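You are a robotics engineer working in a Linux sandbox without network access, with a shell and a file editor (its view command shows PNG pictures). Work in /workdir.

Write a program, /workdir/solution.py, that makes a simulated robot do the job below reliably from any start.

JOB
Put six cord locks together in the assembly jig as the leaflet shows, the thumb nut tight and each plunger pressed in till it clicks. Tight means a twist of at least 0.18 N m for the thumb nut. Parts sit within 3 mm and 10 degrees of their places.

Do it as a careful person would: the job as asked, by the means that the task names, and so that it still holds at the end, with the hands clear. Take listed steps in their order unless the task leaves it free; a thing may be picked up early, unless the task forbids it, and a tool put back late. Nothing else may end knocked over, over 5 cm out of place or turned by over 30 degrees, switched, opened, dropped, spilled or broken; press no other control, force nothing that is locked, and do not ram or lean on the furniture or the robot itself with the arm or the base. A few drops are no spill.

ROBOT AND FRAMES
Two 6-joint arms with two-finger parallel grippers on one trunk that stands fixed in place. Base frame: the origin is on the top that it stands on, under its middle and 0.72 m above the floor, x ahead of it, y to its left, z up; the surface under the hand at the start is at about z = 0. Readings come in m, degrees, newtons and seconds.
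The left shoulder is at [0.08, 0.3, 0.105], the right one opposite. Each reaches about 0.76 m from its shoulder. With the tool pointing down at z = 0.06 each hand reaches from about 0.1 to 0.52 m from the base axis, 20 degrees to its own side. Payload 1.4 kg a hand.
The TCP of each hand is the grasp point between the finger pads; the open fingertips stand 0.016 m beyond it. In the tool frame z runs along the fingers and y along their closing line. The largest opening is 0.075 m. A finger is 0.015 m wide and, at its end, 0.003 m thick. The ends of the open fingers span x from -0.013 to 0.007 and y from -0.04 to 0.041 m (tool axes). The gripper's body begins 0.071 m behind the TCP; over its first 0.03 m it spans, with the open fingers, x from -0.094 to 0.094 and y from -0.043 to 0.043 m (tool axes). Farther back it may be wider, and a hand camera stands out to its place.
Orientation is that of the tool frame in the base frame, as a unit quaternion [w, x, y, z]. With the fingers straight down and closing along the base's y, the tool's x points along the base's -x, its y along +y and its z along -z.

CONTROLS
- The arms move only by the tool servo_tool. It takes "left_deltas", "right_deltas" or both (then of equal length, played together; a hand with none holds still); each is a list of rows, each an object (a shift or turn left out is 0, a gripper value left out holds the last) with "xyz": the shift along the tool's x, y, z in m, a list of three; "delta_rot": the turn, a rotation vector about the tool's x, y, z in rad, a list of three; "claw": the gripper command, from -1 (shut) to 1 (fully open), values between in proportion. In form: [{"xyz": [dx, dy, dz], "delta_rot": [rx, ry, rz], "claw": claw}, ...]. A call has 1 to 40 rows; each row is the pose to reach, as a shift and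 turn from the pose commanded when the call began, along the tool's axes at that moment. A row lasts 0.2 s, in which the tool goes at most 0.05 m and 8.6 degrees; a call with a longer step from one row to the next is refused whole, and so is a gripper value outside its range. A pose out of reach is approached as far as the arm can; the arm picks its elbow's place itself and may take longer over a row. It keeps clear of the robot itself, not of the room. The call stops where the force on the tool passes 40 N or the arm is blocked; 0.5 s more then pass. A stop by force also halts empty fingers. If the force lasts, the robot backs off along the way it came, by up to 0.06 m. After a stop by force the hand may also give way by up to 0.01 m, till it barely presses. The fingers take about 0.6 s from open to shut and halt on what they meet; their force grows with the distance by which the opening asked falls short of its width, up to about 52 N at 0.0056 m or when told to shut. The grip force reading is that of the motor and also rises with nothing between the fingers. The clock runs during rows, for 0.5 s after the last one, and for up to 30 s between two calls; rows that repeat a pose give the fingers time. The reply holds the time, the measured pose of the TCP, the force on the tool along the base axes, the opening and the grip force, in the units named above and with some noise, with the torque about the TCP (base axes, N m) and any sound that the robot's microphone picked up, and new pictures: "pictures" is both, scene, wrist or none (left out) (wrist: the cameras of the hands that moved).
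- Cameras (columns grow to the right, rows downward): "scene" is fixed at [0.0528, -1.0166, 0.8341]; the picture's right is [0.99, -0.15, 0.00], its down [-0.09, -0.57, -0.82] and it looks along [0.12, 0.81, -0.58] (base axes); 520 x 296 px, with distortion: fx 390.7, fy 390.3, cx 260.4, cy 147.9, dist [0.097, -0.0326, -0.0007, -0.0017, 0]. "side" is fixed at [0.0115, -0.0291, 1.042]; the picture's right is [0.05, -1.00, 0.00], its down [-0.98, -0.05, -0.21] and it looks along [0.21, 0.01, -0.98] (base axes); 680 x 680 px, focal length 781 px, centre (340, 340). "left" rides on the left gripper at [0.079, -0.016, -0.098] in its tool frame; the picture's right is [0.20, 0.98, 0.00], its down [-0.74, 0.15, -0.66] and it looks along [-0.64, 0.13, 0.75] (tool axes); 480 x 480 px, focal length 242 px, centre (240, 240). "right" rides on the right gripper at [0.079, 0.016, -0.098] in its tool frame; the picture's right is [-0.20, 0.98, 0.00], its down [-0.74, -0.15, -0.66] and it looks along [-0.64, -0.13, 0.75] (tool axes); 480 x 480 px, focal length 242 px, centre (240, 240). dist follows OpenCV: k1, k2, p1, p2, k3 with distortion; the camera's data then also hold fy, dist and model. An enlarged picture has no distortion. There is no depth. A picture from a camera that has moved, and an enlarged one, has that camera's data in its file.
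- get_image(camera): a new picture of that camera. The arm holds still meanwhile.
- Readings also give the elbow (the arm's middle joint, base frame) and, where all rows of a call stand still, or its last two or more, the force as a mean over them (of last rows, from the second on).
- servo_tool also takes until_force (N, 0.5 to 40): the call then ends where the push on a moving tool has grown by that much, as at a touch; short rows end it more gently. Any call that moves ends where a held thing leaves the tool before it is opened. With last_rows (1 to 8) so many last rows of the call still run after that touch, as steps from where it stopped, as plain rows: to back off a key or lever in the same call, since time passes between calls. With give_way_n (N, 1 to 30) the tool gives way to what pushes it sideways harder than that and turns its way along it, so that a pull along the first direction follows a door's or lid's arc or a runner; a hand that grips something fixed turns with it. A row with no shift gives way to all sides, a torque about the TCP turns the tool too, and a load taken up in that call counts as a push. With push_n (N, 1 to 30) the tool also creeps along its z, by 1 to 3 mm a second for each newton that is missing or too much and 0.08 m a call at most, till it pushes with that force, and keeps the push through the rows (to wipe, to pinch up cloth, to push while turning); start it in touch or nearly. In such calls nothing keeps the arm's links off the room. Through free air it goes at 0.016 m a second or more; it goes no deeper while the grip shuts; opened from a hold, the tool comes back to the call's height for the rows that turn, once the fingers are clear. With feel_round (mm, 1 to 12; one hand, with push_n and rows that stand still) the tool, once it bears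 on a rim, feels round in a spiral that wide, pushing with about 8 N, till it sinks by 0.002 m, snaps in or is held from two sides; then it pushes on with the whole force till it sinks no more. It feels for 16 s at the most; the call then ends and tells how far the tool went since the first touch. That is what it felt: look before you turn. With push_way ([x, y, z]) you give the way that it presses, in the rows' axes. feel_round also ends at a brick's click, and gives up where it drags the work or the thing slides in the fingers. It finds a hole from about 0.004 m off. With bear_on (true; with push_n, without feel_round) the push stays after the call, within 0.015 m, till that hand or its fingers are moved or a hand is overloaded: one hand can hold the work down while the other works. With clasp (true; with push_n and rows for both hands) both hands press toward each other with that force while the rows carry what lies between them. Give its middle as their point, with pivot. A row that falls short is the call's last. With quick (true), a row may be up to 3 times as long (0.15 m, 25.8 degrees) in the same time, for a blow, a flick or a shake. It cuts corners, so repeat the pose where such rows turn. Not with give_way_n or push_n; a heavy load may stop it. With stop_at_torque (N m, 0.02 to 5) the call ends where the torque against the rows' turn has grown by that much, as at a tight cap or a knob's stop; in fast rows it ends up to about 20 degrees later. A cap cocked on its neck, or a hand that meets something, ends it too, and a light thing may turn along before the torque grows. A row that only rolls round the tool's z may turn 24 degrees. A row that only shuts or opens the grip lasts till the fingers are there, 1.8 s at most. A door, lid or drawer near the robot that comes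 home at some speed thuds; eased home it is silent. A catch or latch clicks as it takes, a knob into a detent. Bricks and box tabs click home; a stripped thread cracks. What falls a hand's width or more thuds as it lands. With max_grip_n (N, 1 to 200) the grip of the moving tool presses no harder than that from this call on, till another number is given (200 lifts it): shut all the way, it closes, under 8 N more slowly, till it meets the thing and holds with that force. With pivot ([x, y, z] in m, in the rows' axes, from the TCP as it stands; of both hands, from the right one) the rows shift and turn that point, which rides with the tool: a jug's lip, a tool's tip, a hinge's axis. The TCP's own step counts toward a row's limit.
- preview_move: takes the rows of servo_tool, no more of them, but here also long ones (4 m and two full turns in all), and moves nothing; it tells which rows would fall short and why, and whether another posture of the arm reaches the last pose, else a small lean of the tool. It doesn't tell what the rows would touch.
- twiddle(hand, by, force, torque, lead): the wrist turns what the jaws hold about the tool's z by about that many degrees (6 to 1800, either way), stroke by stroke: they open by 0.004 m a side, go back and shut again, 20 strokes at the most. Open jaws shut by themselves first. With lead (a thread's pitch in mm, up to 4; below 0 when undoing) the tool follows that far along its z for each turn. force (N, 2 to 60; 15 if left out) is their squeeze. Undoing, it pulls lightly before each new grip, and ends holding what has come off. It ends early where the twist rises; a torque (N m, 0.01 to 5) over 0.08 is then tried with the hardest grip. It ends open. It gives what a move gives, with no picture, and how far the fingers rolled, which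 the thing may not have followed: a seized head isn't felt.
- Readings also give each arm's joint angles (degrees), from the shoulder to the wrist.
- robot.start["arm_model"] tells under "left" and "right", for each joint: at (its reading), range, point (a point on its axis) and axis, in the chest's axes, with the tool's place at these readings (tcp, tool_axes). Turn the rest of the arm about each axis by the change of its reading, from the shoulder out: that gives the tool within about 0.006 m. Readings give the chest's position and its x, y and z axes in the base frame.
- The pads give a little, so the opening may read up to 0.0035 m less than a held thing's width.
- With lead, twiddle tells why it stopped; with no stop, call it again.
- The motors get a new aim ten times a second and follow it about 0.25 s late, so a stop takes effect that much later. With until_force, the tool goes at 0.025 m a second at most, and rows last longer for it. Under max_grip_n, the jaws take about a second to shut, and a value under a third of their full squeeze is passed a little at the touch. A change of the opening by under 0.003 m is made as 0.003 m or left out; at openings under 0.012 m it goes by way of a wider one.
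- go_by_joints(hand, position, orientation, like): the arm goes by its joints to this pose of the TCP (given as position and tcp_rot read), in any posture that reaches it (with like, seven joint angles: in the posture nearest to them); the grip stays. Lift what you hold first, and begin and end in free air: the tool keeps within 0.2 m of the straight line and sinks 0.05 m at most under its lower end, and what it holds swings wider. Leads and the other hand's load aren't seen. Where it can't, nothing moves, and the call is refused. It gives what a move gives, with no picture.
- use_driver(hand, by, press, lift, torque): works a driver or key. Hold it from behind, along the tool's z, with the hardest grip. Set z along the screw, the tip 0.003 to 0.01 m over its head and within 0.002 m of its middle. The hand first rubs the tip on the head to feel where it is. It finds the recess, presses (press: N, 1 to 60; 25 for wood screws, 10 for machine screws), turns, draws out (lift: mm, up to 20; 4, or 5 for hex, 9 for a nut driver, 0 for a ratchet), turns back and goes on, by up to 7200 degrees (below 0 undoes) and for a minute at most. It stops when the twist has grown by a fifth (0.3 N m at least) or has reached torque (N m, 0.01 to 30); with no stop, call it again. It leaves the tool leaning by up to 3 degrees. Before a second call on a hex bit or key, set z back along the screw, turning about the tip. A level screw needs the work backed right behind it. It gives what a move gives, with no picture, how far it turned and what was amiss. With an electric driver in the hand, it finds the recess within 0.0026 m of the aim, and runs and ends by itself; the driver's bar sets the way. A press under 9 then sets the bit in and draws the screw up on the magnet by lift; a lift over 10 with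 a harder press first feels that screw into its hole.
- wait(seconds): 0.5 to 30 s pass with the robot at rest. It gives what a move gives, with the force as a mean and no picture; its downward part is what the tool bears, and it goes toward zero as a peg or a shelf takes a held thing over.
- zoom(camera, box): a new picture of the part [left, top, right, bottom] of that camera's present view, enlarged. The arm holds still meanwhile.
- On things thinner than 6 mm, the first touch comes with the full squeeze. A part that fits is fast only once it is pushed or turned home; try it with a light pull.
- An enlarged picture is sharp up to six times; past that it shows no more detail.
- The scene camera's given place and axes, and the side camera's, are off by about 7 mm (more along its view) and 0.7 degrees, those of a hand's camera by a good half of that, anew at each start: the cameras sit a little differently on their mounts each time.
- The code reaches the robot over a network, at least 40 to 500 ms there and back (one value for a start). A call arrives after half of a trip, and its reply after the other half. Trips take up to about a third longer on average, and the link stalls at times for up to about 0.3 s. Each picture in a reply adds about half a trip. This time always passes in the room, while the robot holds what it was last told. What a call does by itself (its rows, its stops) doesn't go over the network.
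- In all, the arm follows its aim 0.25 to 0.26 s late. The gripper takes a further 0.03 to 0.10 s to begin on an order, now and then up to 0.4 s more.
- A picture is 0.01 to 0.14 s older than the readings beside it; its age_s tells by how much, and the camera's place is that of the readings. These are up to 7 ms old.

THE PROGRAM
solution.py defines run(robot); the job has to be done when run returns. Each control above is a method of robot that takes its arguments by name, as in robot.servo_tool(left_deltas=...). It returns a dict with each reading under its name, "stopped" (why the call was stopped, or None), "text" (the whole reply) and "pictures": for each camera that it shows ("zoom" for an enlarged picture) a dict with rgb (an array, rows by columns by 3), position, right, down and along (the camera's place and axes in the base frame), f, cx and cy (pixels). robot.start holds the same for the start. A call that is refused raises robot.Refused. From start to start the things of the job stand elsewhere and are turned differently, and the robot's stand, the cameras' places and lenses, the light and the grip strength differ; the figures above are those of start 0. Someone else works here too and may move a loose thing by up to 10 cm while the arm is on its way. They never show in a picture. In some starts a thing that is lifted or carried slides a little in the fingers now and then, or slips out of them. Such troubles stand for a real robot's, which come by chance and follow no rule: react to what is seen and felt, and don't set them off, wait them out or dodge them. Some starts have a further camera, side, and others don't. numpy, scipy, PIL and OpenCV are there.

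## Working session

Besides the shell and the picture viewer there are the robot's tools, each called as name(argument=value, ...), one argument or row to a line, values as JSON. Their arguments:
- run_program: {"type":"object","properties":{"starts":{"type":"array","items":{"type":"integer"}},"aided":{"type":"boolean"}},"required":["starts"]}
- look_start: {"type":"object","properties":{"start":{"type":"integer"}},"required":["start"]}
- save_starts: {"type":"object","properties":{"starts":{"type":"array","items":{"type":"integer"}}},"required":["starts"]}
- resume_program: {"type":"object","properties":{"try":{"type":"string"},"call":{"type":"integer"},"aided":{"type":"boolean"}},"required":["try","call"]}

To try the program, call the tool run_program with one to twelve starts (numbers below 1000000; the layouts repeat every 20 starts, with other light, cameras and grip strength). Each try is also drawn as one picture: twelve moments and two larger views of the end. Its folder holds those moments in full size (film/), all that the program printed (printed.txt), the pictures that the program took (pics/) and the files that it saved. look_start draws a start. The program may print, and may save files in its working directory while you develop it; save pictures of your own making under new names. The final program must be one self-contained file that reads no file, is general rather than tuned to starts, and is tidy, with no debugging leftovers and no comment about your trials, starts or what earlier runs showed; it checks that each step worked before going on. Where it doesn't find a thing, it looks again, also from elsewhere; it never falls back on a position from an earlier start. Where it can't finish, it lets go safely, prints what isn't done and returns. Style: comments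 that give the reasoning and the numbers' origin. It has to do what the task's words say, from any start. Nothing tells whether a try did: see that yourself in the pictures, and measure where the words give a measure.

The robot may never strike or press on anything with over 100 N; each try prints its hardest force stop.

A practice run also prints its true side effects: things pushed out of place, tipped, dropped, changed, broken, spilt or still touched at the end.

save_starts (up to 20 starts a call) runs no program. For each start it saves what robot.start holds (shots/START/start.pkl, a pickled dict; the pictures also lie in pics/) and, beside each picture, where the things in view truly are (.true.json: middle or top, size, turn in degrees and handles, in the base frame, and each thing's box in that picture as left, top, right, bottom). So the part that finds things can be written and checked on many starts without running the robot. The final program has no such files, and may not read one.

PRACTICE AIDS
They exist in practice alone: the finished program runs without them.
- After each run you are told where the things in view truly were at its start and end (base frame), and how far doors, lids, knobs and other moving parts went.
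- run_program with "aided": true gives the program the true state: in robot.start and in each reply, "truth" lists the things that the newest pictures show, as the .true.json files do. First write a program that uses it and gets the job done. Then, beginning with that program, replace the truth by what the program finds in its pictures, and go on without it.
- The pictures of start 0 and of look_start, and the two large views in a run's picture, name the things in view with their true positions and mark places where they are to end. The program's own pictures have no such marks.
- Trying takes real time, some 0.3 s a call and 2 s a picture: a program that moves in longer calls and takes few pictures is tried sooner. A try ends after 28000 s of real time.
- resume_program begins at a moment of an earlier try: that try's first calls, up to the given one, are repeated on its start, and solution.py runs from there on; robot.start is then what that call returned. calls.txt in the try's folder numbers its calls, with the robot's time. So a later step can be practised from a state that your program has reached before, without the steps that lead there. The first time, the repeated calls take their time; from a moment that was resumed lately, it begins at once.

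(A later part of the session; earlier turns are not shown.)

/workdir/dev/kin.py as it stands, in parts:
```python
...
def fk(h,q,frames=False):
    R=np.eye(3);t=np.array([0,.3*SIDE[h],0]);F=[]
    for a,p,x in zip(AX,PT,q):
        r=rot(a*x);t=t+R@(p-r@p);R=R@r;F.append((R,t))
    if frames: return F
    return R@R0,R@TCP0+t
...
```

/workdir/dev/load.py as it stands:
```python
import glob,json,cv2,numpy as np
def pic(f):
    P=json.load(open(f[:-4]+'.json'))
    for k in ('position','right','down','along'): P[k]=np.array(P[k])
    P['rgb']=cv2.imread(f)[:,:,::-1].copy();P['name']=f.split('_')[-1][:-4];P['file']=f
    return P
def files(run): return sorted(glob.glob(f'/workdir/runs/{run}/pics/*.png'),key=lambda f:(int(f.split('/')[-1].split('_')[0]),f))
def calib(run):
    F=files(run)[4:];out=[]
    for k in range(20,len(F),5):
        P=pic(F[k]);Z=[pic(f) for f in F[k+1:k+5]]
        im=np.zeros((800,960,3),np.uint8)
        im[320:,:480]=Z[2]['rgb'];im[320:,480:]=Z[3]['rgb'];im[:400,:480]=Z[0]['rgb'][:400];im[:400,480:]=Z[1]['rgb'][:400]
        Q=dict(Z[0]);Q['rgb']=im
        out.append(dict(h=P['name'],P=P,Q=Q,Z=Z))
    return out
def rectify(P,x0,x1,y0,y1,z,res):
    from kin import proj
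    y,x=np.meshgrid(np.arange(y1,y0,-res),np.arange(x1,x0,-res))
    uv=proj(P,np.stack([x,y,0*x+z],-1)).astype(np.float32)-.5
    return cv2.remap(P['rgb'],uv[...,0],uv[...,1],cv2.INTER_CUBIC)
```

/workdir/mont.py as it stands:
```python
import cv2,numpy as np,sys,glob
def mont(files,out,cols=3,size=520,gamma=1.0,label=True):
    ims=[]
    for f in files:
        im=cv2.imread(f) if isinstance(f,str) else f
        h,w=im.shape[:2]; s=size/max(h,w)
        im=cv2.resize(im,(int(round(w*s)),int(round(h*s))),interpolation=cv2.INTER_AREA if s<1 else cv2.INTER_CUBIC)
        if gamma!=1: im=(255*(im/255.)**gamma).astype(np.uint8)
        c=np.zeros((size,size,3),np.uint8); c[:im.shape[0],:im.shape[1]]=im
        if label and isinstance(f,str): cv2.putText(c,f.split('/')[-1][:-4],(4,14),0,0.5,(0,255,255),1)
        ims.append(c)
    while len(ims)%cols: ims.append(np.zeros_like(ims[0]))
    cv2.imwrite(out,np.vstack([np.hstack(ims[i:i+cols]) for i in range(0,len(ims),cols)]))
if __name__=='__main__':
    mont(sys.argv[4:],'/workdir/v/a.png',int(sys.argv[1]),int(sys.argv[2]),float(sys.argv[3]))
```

View /workdir/v/a.png

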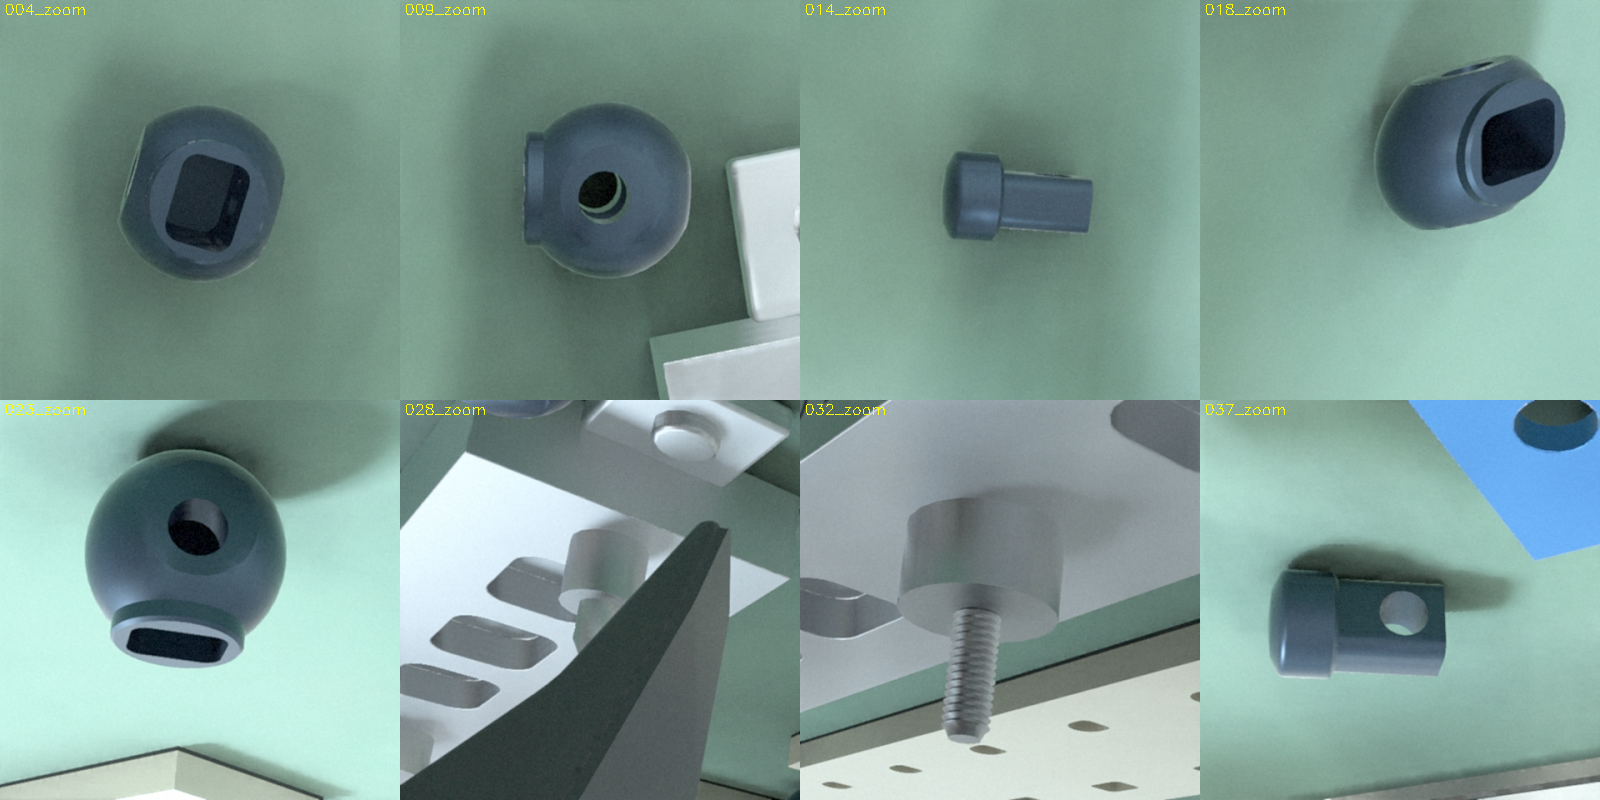

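View /workdir/v/b.png

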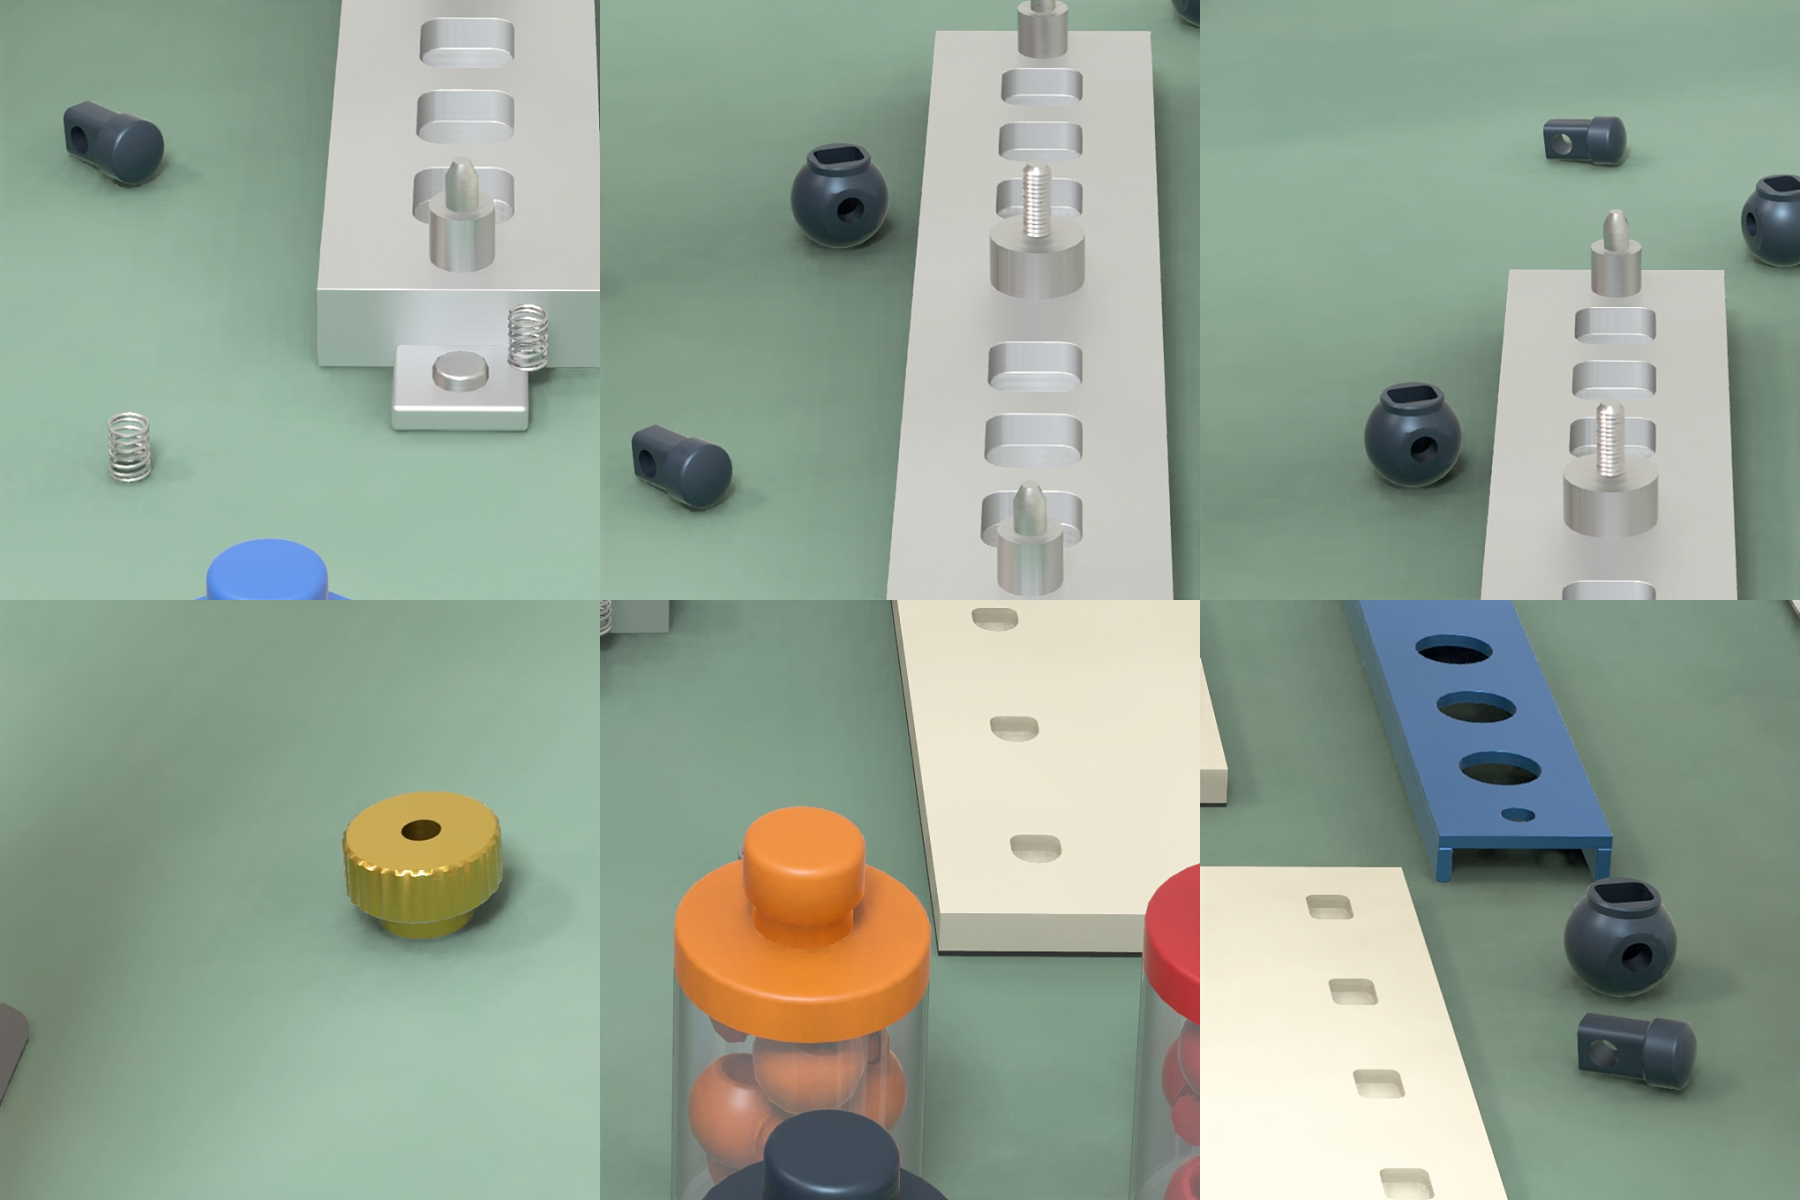

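View /workdir/start0/pics/000_side.png

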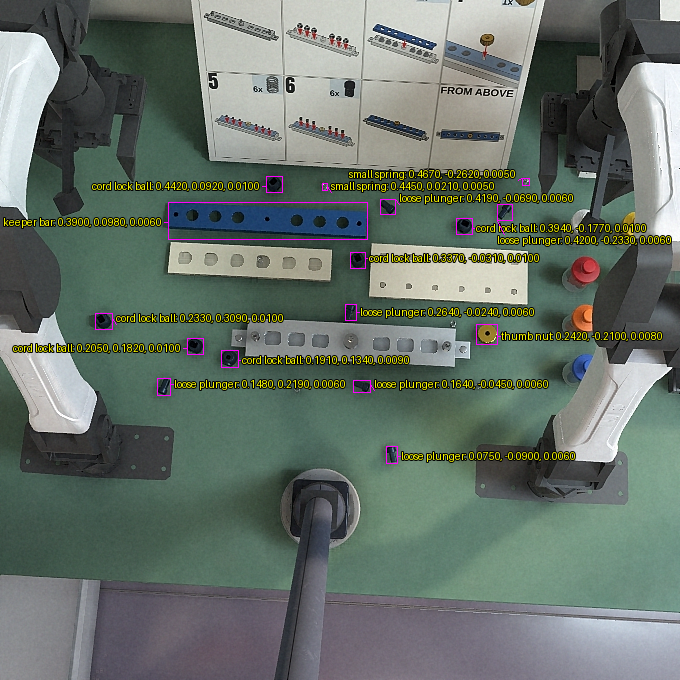

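```bash
cd /workdir && python3 - <<'E'
import sys; sys.path[:0]=['dev','.']
from load import *
from mont import mont
F=files('007_start0')[4:24]
for f in F[:10]:
    P=pic(f);print(f[-14:],P['f'],P['cx'],P['cy'])
mont(F[:10]+F[10:12],'v/a.png',4,440,.7)
E
head -30 runs/007_start0/calls.txt | cut -c1-200; ls runs/007_start0 runs/006_start16 v; python3 -c "import mujoco,os;print(os.listdir(os.path.dirname(mujoco.__file__)))" | cut -c1-300
```

```text
s/003_left.png 242.1 240.0 240.0
s/004_zoom.png 1452.5 -180.0 306.0
s/005_zoom.png 1452.5 660.0 444.0
s/006_left.png 242.1 240.0 240.0
s/008_zoom.png 1452.5 18.0 336.0
s/009_zoom.png 1452.5 444.0 414.0
s/010_left.png 242.1 240.0 240.0
s/011_zoom.png 1452.5 228.0 372.0
s/012_left.png 242.1 240.0 240.0
s/013_zoom.png 1452.5 228.0 372.0
1 0.9 s servo_tool
2 2.9 s servo_tool
3 3.9 s servo_tool
4 4.3 s zoom
5 4.7 s zoom
6 6.0 s servo_tool
7 6.5 s zoom
8 6.8 s zoom
9 8.2 s servo_tool
10 8.6 s zoom
11 9.9 s servo_tool
12 10.4 s zoom
13 12.7 s servo_tool
14 13.7 s servo_tool
15 15.7 s servo_tool
16 16.7 s servo_tool
17 17.1 s zoom
18 17.5 s zoom
19 19.0 s servo_tool
20 19.5 s zoom
21 19.9 s zoom
22 21.2 s servo_tool
23 21.6 s zoom
24 23.0 s servo_tool
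25 23.4 s zoom
26 25.7 s servo_tool
27 29.3 s servo_tool
28 30.3 s servo_tool
29 30.7 s zoom
30 31.1 s zoom
runs/006_start16:
calls.txt
d.pkl
film
film.png
pics
printed.txt
solution.py

runs/007_start0:
calls.txt
film
film.png
pics
printed.txt
solution.py

v:
a.png
b.png
scene.png
side0.png
side1.png
['_callbacks.cpython-313-x86_64-linux-gnu.so', '_render.cpython-313-x86_64-linux-gnu.so', 'libmujoco.so.3.10.0', '_structs.cpython-313-x86_64-linux-gnu.so', 'usd', 'vfs_test.py', 'specs_test.py', '_rollout.cpython-313-x86_64-linux-gnu.so', 'rollout.py', 'viewer_test.py', 'egl', '_functions.cpython-3
```

View /workdir/v/a.png

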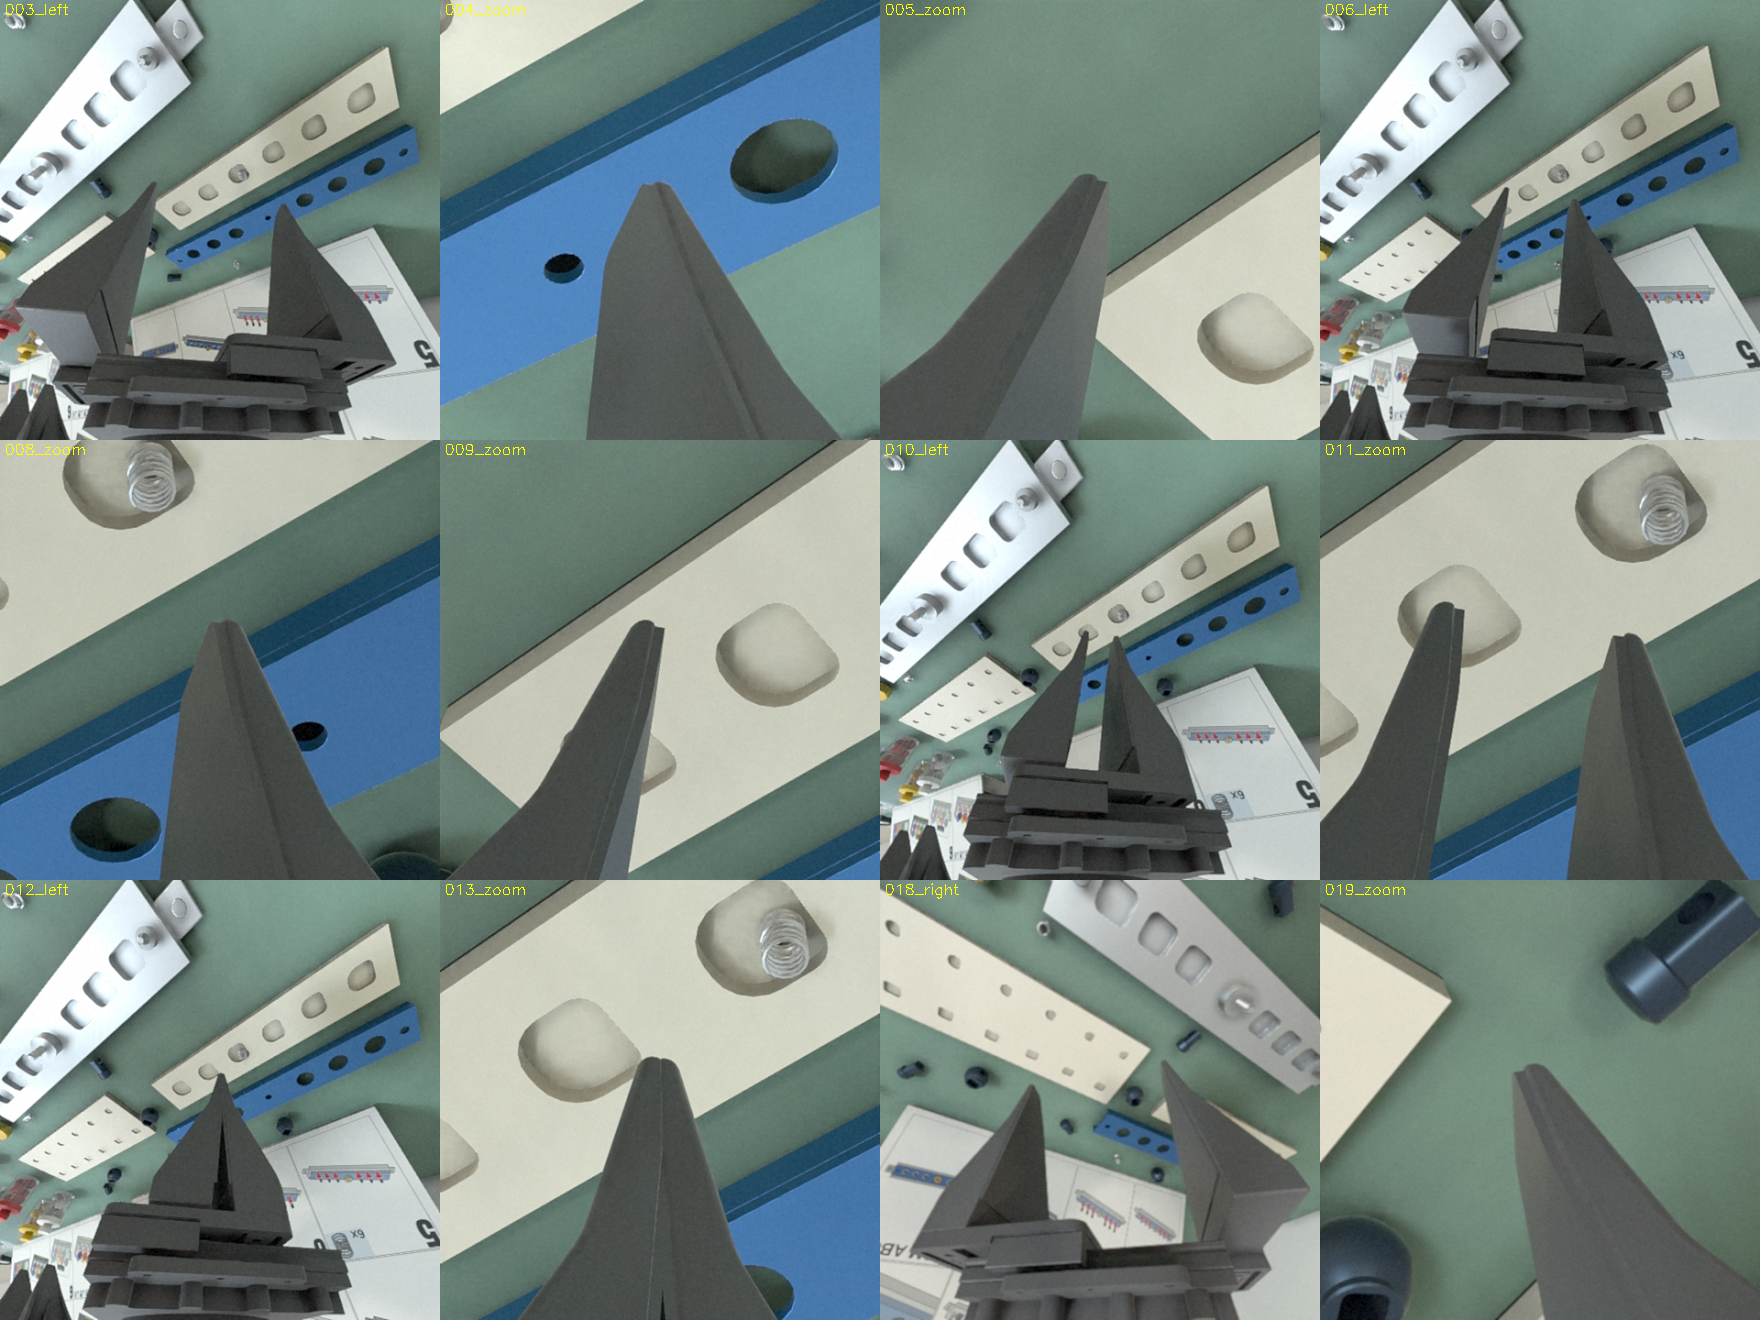

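```bash
mkdir -p /workdir/src && cd /workdir && cat > src/a_head.py <<'E'
"""Puts six ball cord locks together in the assembly jig, in the order of the leaflet:
balls, keeper bar, thumb nut, springs, plungers.

Lengths are in mm and angles in rad; metres appear only in calls to the robot. A pose is a
4 x 4 matrix, and most functions take whole stacks of them. The bench top is z = 0.
"""
import itertools
import re

import cv2
import numpy as np
from scipy.ndimage import gaussian_filter1d
from scipy.spatial.transform import Rotation

DEG = np.pi / 180
X, Y, Z = np.eye(3)
E
cat > src/b_geometry.py <<'E'
# ---------------------------------------------------------------------------------------------
# Geometry
# ---------------------------------------------------------------------------------------------

def pose(rotation=np.eye(3), place=(0, 0, 0)):
    place = np.asarray(place, float)
    result = np.zeros(np.broadcast_shapes(rotation.shape[:-2], place.shape[:-1]) + (4, 4))
    result[..., :3, :3], result[..., :3, 3], result[..., 3, 3] = rotation, place, 1
    return result


def shift(place):
    return pose(place=place)


def turn(axis, angle, through=(0, 0, 0)):
    """A turn about a unit axis through a point (Rodrigues' formula)."""
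    cross = np.cross(np.eye(3), axis)
    angle = np.asarray(angle, float)[..., None, None]
    rotation = np.eye(3) + np.sin(angle) * cross + (1 - np.cos(angle)) * (cross @ cross)
    return pose(rotation, through - rotation @ np.asarray(through, float))


def nudge(six):
    """The pose given by a rotation vector and a shift."""
    return pose(Rotation.from_rotvec(six[..., :3]).as_matrix(), six[..., 3:])


def flat(x, y, yaw, z=0):
    return shift(np.stack(np.broadcast_arrays(x, y, z), -1)) @ turn(Z, yaw)


def inverse(poses):
    back = np.swapaxes(poses[..., :3, :3], -1, -2)
    return pose(back, -(back @ poses[..., :3, 3:])[..., 0])


def origin(poses):
    return poses[..., :3, 3]


def carry(poses, points):
    return np.atleast_2d(points) @ np.swapaxes(poses[..., :3, :3], -1, -2) + poses[..., None, :3, 3]


def rotation_vector(poses):
    return Rotation.from_matrix(poses[..., :3, :3]).as_rotvec()


def yaw_of(poses):
    return np.arctan2(poses[..., 1, 0], poses[..., 0, 0])


def tilt_of(poses):
    return np.arccos(np.clip(poses[..., 2, 2], -1, 1))


def length(vectors):
    return np.sqrt(np.einsum('...i,...i', vectors, vectors))


def unit(vectors):
    return vectors / np.maximum(length(vectors), 1e-12)[..., None]


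def grid(*axes):
    """All combinations of the values, one flat array for each axis."""
    return [a.ravel() for a in np.meshgrid(*axes, indexing='ij')]


def between(first, last, count):
    """So many even steps of a straight move; the first pose is left out."""
    share = np.arange(1, count + 1)[:, None] / count
    change = inverse(first) @ last
    return first @ nudge(share * np.r_[rotation_vector(change), origin(change)])


# The arm with all joints at zero, seen from its foot (from robot.start["arm_model"]): yaw, three
# pitch joints, the wrist's side swing and the roll. The limits lie 2 degrees inside the ranges.
SIDE = {'left': 1, 'right': -1}
JOINT_AXES = np.array([Z, Y, Y, Y, X, Z])
JOINT_POINTS = np.array([[0, 0, 0], [20, 0, 105], [20, 0, 369],
                         [265, 0, 429], [265, 0, 355], [265, 0, 355.]])
TOOL_DOWN = pose(np.diag([-1., 1, -1]))
TOOL_AT_ZERO = shift([221, 0, 188.75]) @ TOOL_DOWN
LOWEST = np.array([-148, -88, -88, -178, -88, -118]) * DEG
HIGHEST = np.array([148, 118, 85, -2, 88, 118]) * DEG


def link_poses(joints):
    """How each of the six links has moved from its place at zero."""
    turns = [turn(axis, joints[..., k], JOINT_POINTS[k]) for k, axis in enumerate(JOINT_AXES)]
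    return list(itertools.accumulate(turns, np.matmul))


def forward(joints):
    return link_poses(joints)[-1] @ TOOL_AT_ZERO


def backward(tools):
    """Joint angles (elbow up) for tool poses seen from the arm's foot; NaN where out of reach."""
    wrist = carry(tools @ inverse(TOOL_AT_ZERO), JOINT_POINTS[4])[..., 0, :]
    yaw = np.arctan2(wrist[..., 1], wrist[..., 0])
    rest = turn(Z, -yaw) @ tools @ TOOL_DOWN
    pitch = np.arctan2(rest[..., 0, 2], rest[..., 2, 2])
    swing = -np.arcsin(np.clip(rest[..., 1, 2], -1, 1))
    roll = np.arctan2(rest[..., 1, 0], rest[..., 1, 1])
    upper, fore, drop = np.diff(JOINT_POINTS[1:5], axis=0)
    out = length(wrist[..., :2]) - JOINT_POINTS[1, 0] - drop[2] * np.sin(pitch)
    up = wrist[..., 2] - JOINT_POINTS[1, 2] - drop[2] * np.cos(pitch)
    a, b = length(upper), length(fore)
    cosine = (out ** 2 + up ** 2 - a * a - b * b) / (2 * a * b)
    bend = np.arccos(np.where(abs(cosine) <= 1, cosine, np.nan))
    shoulder = np.arctan2(out, up) - np.arctan2(b * np.sin(bend), a + b * np.cos(bend))
    elbow = bend - np.arctan2(fore[0], fore[2])
    return np.stack([yaw, shoulder, elbow, pitch - shoulder - elbow, swing, roll], -1)


def joint_room(joints):
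    """How far the nearest joint is from its limit, or the elbow from straight (at -76 degrees)."""
    room = np.minimum(joints - LOWEST, HIGHEST - joints).min(-1)
    return np.nan_to_num(np.minimum(room, (joints[..., 2] + 76 * DEG) / 5), nan=-1)
E
cat > build.py <<'E'
"""build.py [experiment.py]: src/*.py -> dev/lib.py and solution.py (with the experiment appended)."""
import glob,sys
text='\n\n'.join(open(f).read().rstrip('\n')+'\n' for f in sorted(glob.glob('/workdir/src/*.py')))
open('/workdir/dev/lib.py','w').write(text)
if sys.argv[1:]!=['-']:
    open('/workdir/solution.py','w').write(text+''.join('\n\n'+open(f).read() for f in sys.argv[1:]))
E
mkdir -p exp && cat > exp/prev.py <<'E'
def run(robot):
    import pickle,time
    h='left';foot=shift([60,300,0]);r=robot.start
    def read(r):
        w,x,y,z=r[h+'_tcp_rot'];return pose(Rotation.from_quat([x,y,z,w]).as_matrix(),np.array(r[h+'_position'])*1000)
    def rows(T,ps): 
        d=inverse(T)@ps;return [{'xyz':list(origin(x)/1000),'delta_rot':list(rotation_vector(x))} for x in d]
    T=read(r);r=robot.servo_tool(left_deltas=rows(T,between(T,flat(330,170,-25*DEG,125)@TOOL_DOWN,8)));T=read(r)
    q0=backward(inverse(foot)@T);rng=np.random.default_rng(0);out=[];seen=set();t0=time.time()
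    while len(out)<700 and time.time()-t0<420:
        a=rng.uniform(-110,100)*DEG;rad=rng.uniform(80,300)
        G=foot@flat(rad*np.cos(a),rad*np.sin(a),a+rng.uniform(-140,140)*DEG,rng.uniform(18,120))@turn(Y,rng.choice([0,1,1])*rng.uniform(-40,48)*DEG)@turn(X,rng.choice([0,0,1])*rng.uniform(-35,35)*DEG)@TOOL_DOWN
        q=backward(inverse(foot)@G)
        if joint_room(q)<3*DEG: continue
        Q=np.linspace(q0,q,31)[1:]
        r=robot.preview_move(left_deltas=rows(T,foot@forward(Q)))
        out.append((Q,r['text']))
        k=re.sub(r'[-\d.]+','',r['text'])[:60]
        if k not in seen and len(seen)<6: seen.add(k);print([x for x in r],r['text'][:700])
    print(len(out),time.time()-t0);pickle.dump(out,open('d.pkl','wb'))
E
python3 build.py exp/prev.py && python3 - <<'E'
import sys; sys.path[:0]=['/workdir/dev']
from lib import *
import kin
q=np.array([[.3,.4,-.2,-.5,.3,.7],[-.3,.2,.2,-.9,-.3,-1.7]])
print(backward(forward(q))-q, origin(forward(q))[0]+[60,300,0], kin.fk('left',q[0])[1], abs(forward(q)[0,:3,:3]-kin.fk('left',q[0])[0]).max())
E
```

```text
[[ 1.11022302e-16 -3.33066907e-16  2.77555756e-16  1.11022302e-16
  -1.11022302e-16  0.00000000e+00]
 [-2.22044605e-16 -2.77555756e-16  1.66533454e-16  0.00000000e+00
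   1.66533454e-16  0.00000000e+00]] [448.96690646 443.40313733 117.91647102] [0.44896691 0.44340314 0.11791647] 3.3306690738754696e-16
```

run_program(
  starts=[0],
  aided=true,
)

```text
start 0: the program ran to its end; ended at 208 s after 701 calls; force stops 0; side effects: none; picture: runs/012_start0/film.png
truly, at the start (base frame, m): keeper bar middle [0.39, 0.098, 0.006], turned -90.0 degrees; cord lock ball middle [0.442, 0.092, 0.01], turned -42.0 degrees; small spring middle [0.445, 0.021, 0.005], turned -56.0 degrees; cord lock ball middle [0.205, 0.182, 0.01], turned 73.0 degrees; cord lock ball middle [0.233, 0.309, 0.01], turned 35.0 degrees; small spring middle [0.467, -0.262, 0.005], turned -94.0 degrees; cord lock ball middle [0.191, 0.134, 0.009], turned 77.0 degrees; cord lock ball middle [0.337, -0.031, 0.01], turned -153.0 degrees; cord lock ball middle [0.394, -0.177, 0.01], turned -115.0 degrees; thumb nut middle [0.242, -0.21, 0.008], turned 103.0 degrees; loose plunger middle [0.148, 0.219, 0.006], turned -16.0 degrees; loose plunger middle [0.264, -0.024, 0.006], turned 167.0 degrees; loose plunger middle [0.419, -0.069, 0.006], turned 51.0 degrees; loose plunger middle [0.164, -0.045, 0.006], turned 70.0 degrees; loose plunger middle [0.42, -0.233, 0.006], turned 146.0 degrees; loose plunger middle [0.075, -0.09, 0.006], turned -165.0 degrees
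truly, at the end (base frame, m): keeper bar middle [0.39, 0.098, 0.006], turned -90.0 degrees; cord lock ball middle [0.442, 0.092, 0.01], turned -42.0 degrees; small spring middle [0.445, 0.021, 0.005], turned -56.0 degrees; cord lock ball middle [0.205, 0.182, 0.01], turned 73.0 degrees; cord lock ball middle [0.233, 0.309, 0.01], turned 35.0 degrees; small spring middle [0.467, -0.262, 0.005], turned -94.0 degrees; cord lock ball middle [0.191, 0.134, 0.009], turned 77.0 degrees; cord lock ball middle [0.337, -0.031, 0.01], turned -153.0 degrees; cord lock ball middle [0.394, -0.177, 0.01], turned -115.0 degrees; thumb nut middle [0.242, -0.21, 0.008], turned 103.0 degrees; loose plunger middle [0.148, 0.219, 0.006], turned -16.0 degrees; loose plunger middle [0.264, -0.024, 0.006], turned 167.0 degrees; loose plunger middle [0.419, -0.069, 0.006], turned 51.0 degrees; loose plunger middle [0.164, -0.045, 0.006], turned 70.0 degrees; loose plunger middle [0.42, -0.233, 0.006], turned 146.0 degrees; loose plunger middle [0.075, -0.09, 0.006], turned -165.0 degrees
['stopped', 'text', 'left hand would fall short', 'truth', 'pictures'] left hand would fall short: row 29, 30 (row 29: joint 6 at its end (1 is at the shoulder); short by 0.003 m and 108.0 degrees; another posture of the arm reaches the last pose)
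['stopped', 'text', 'left hand would fall short', 'truth', 'pictures'] left hand would fall short: row 30 (row 30: the arm would meet the robot's body; short by 0.007 m and 5.0 degrees; no clear posture reaches the last pose from here; it does with the tool turned by [-15.0, -3.0, 0.0] degrees about the base axes)
['stopped', 'text', 'every row is in reach', 'truth', 'pictures'] every row is in reach
['stopped', 'text', 'left hand would fall short', 'truth', 'pictures'] left hand would fall short: row 29, 30 (row 29: the arm would meet the robot's body; short by 0.009 m and 5.0 degrees; no clear posture reaches the last pose from here; it does with the tool turned by [-12.0, 2.0, -8.0] degrees about the base axes)
['stopped', 'text', 'left hand would fall short', 'truth', 'pictures'] left hand would fall short: row 28, 29, 30 (row 28: the arm would meet the robot's body; short by 0.01 m and 0.0 degrees; no clear posture reaches the last pose from here)
['stopped', 'text', 'left hand would fall short', 'truth', 'pictures'] left hand would fall short: row 30 (row 30: joint 6 at its end (1 is at the shoulder); short by 0.006 m and 135.0 degrees; another posture of the arm reaches the last pose)
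700 126.4679696559906
```

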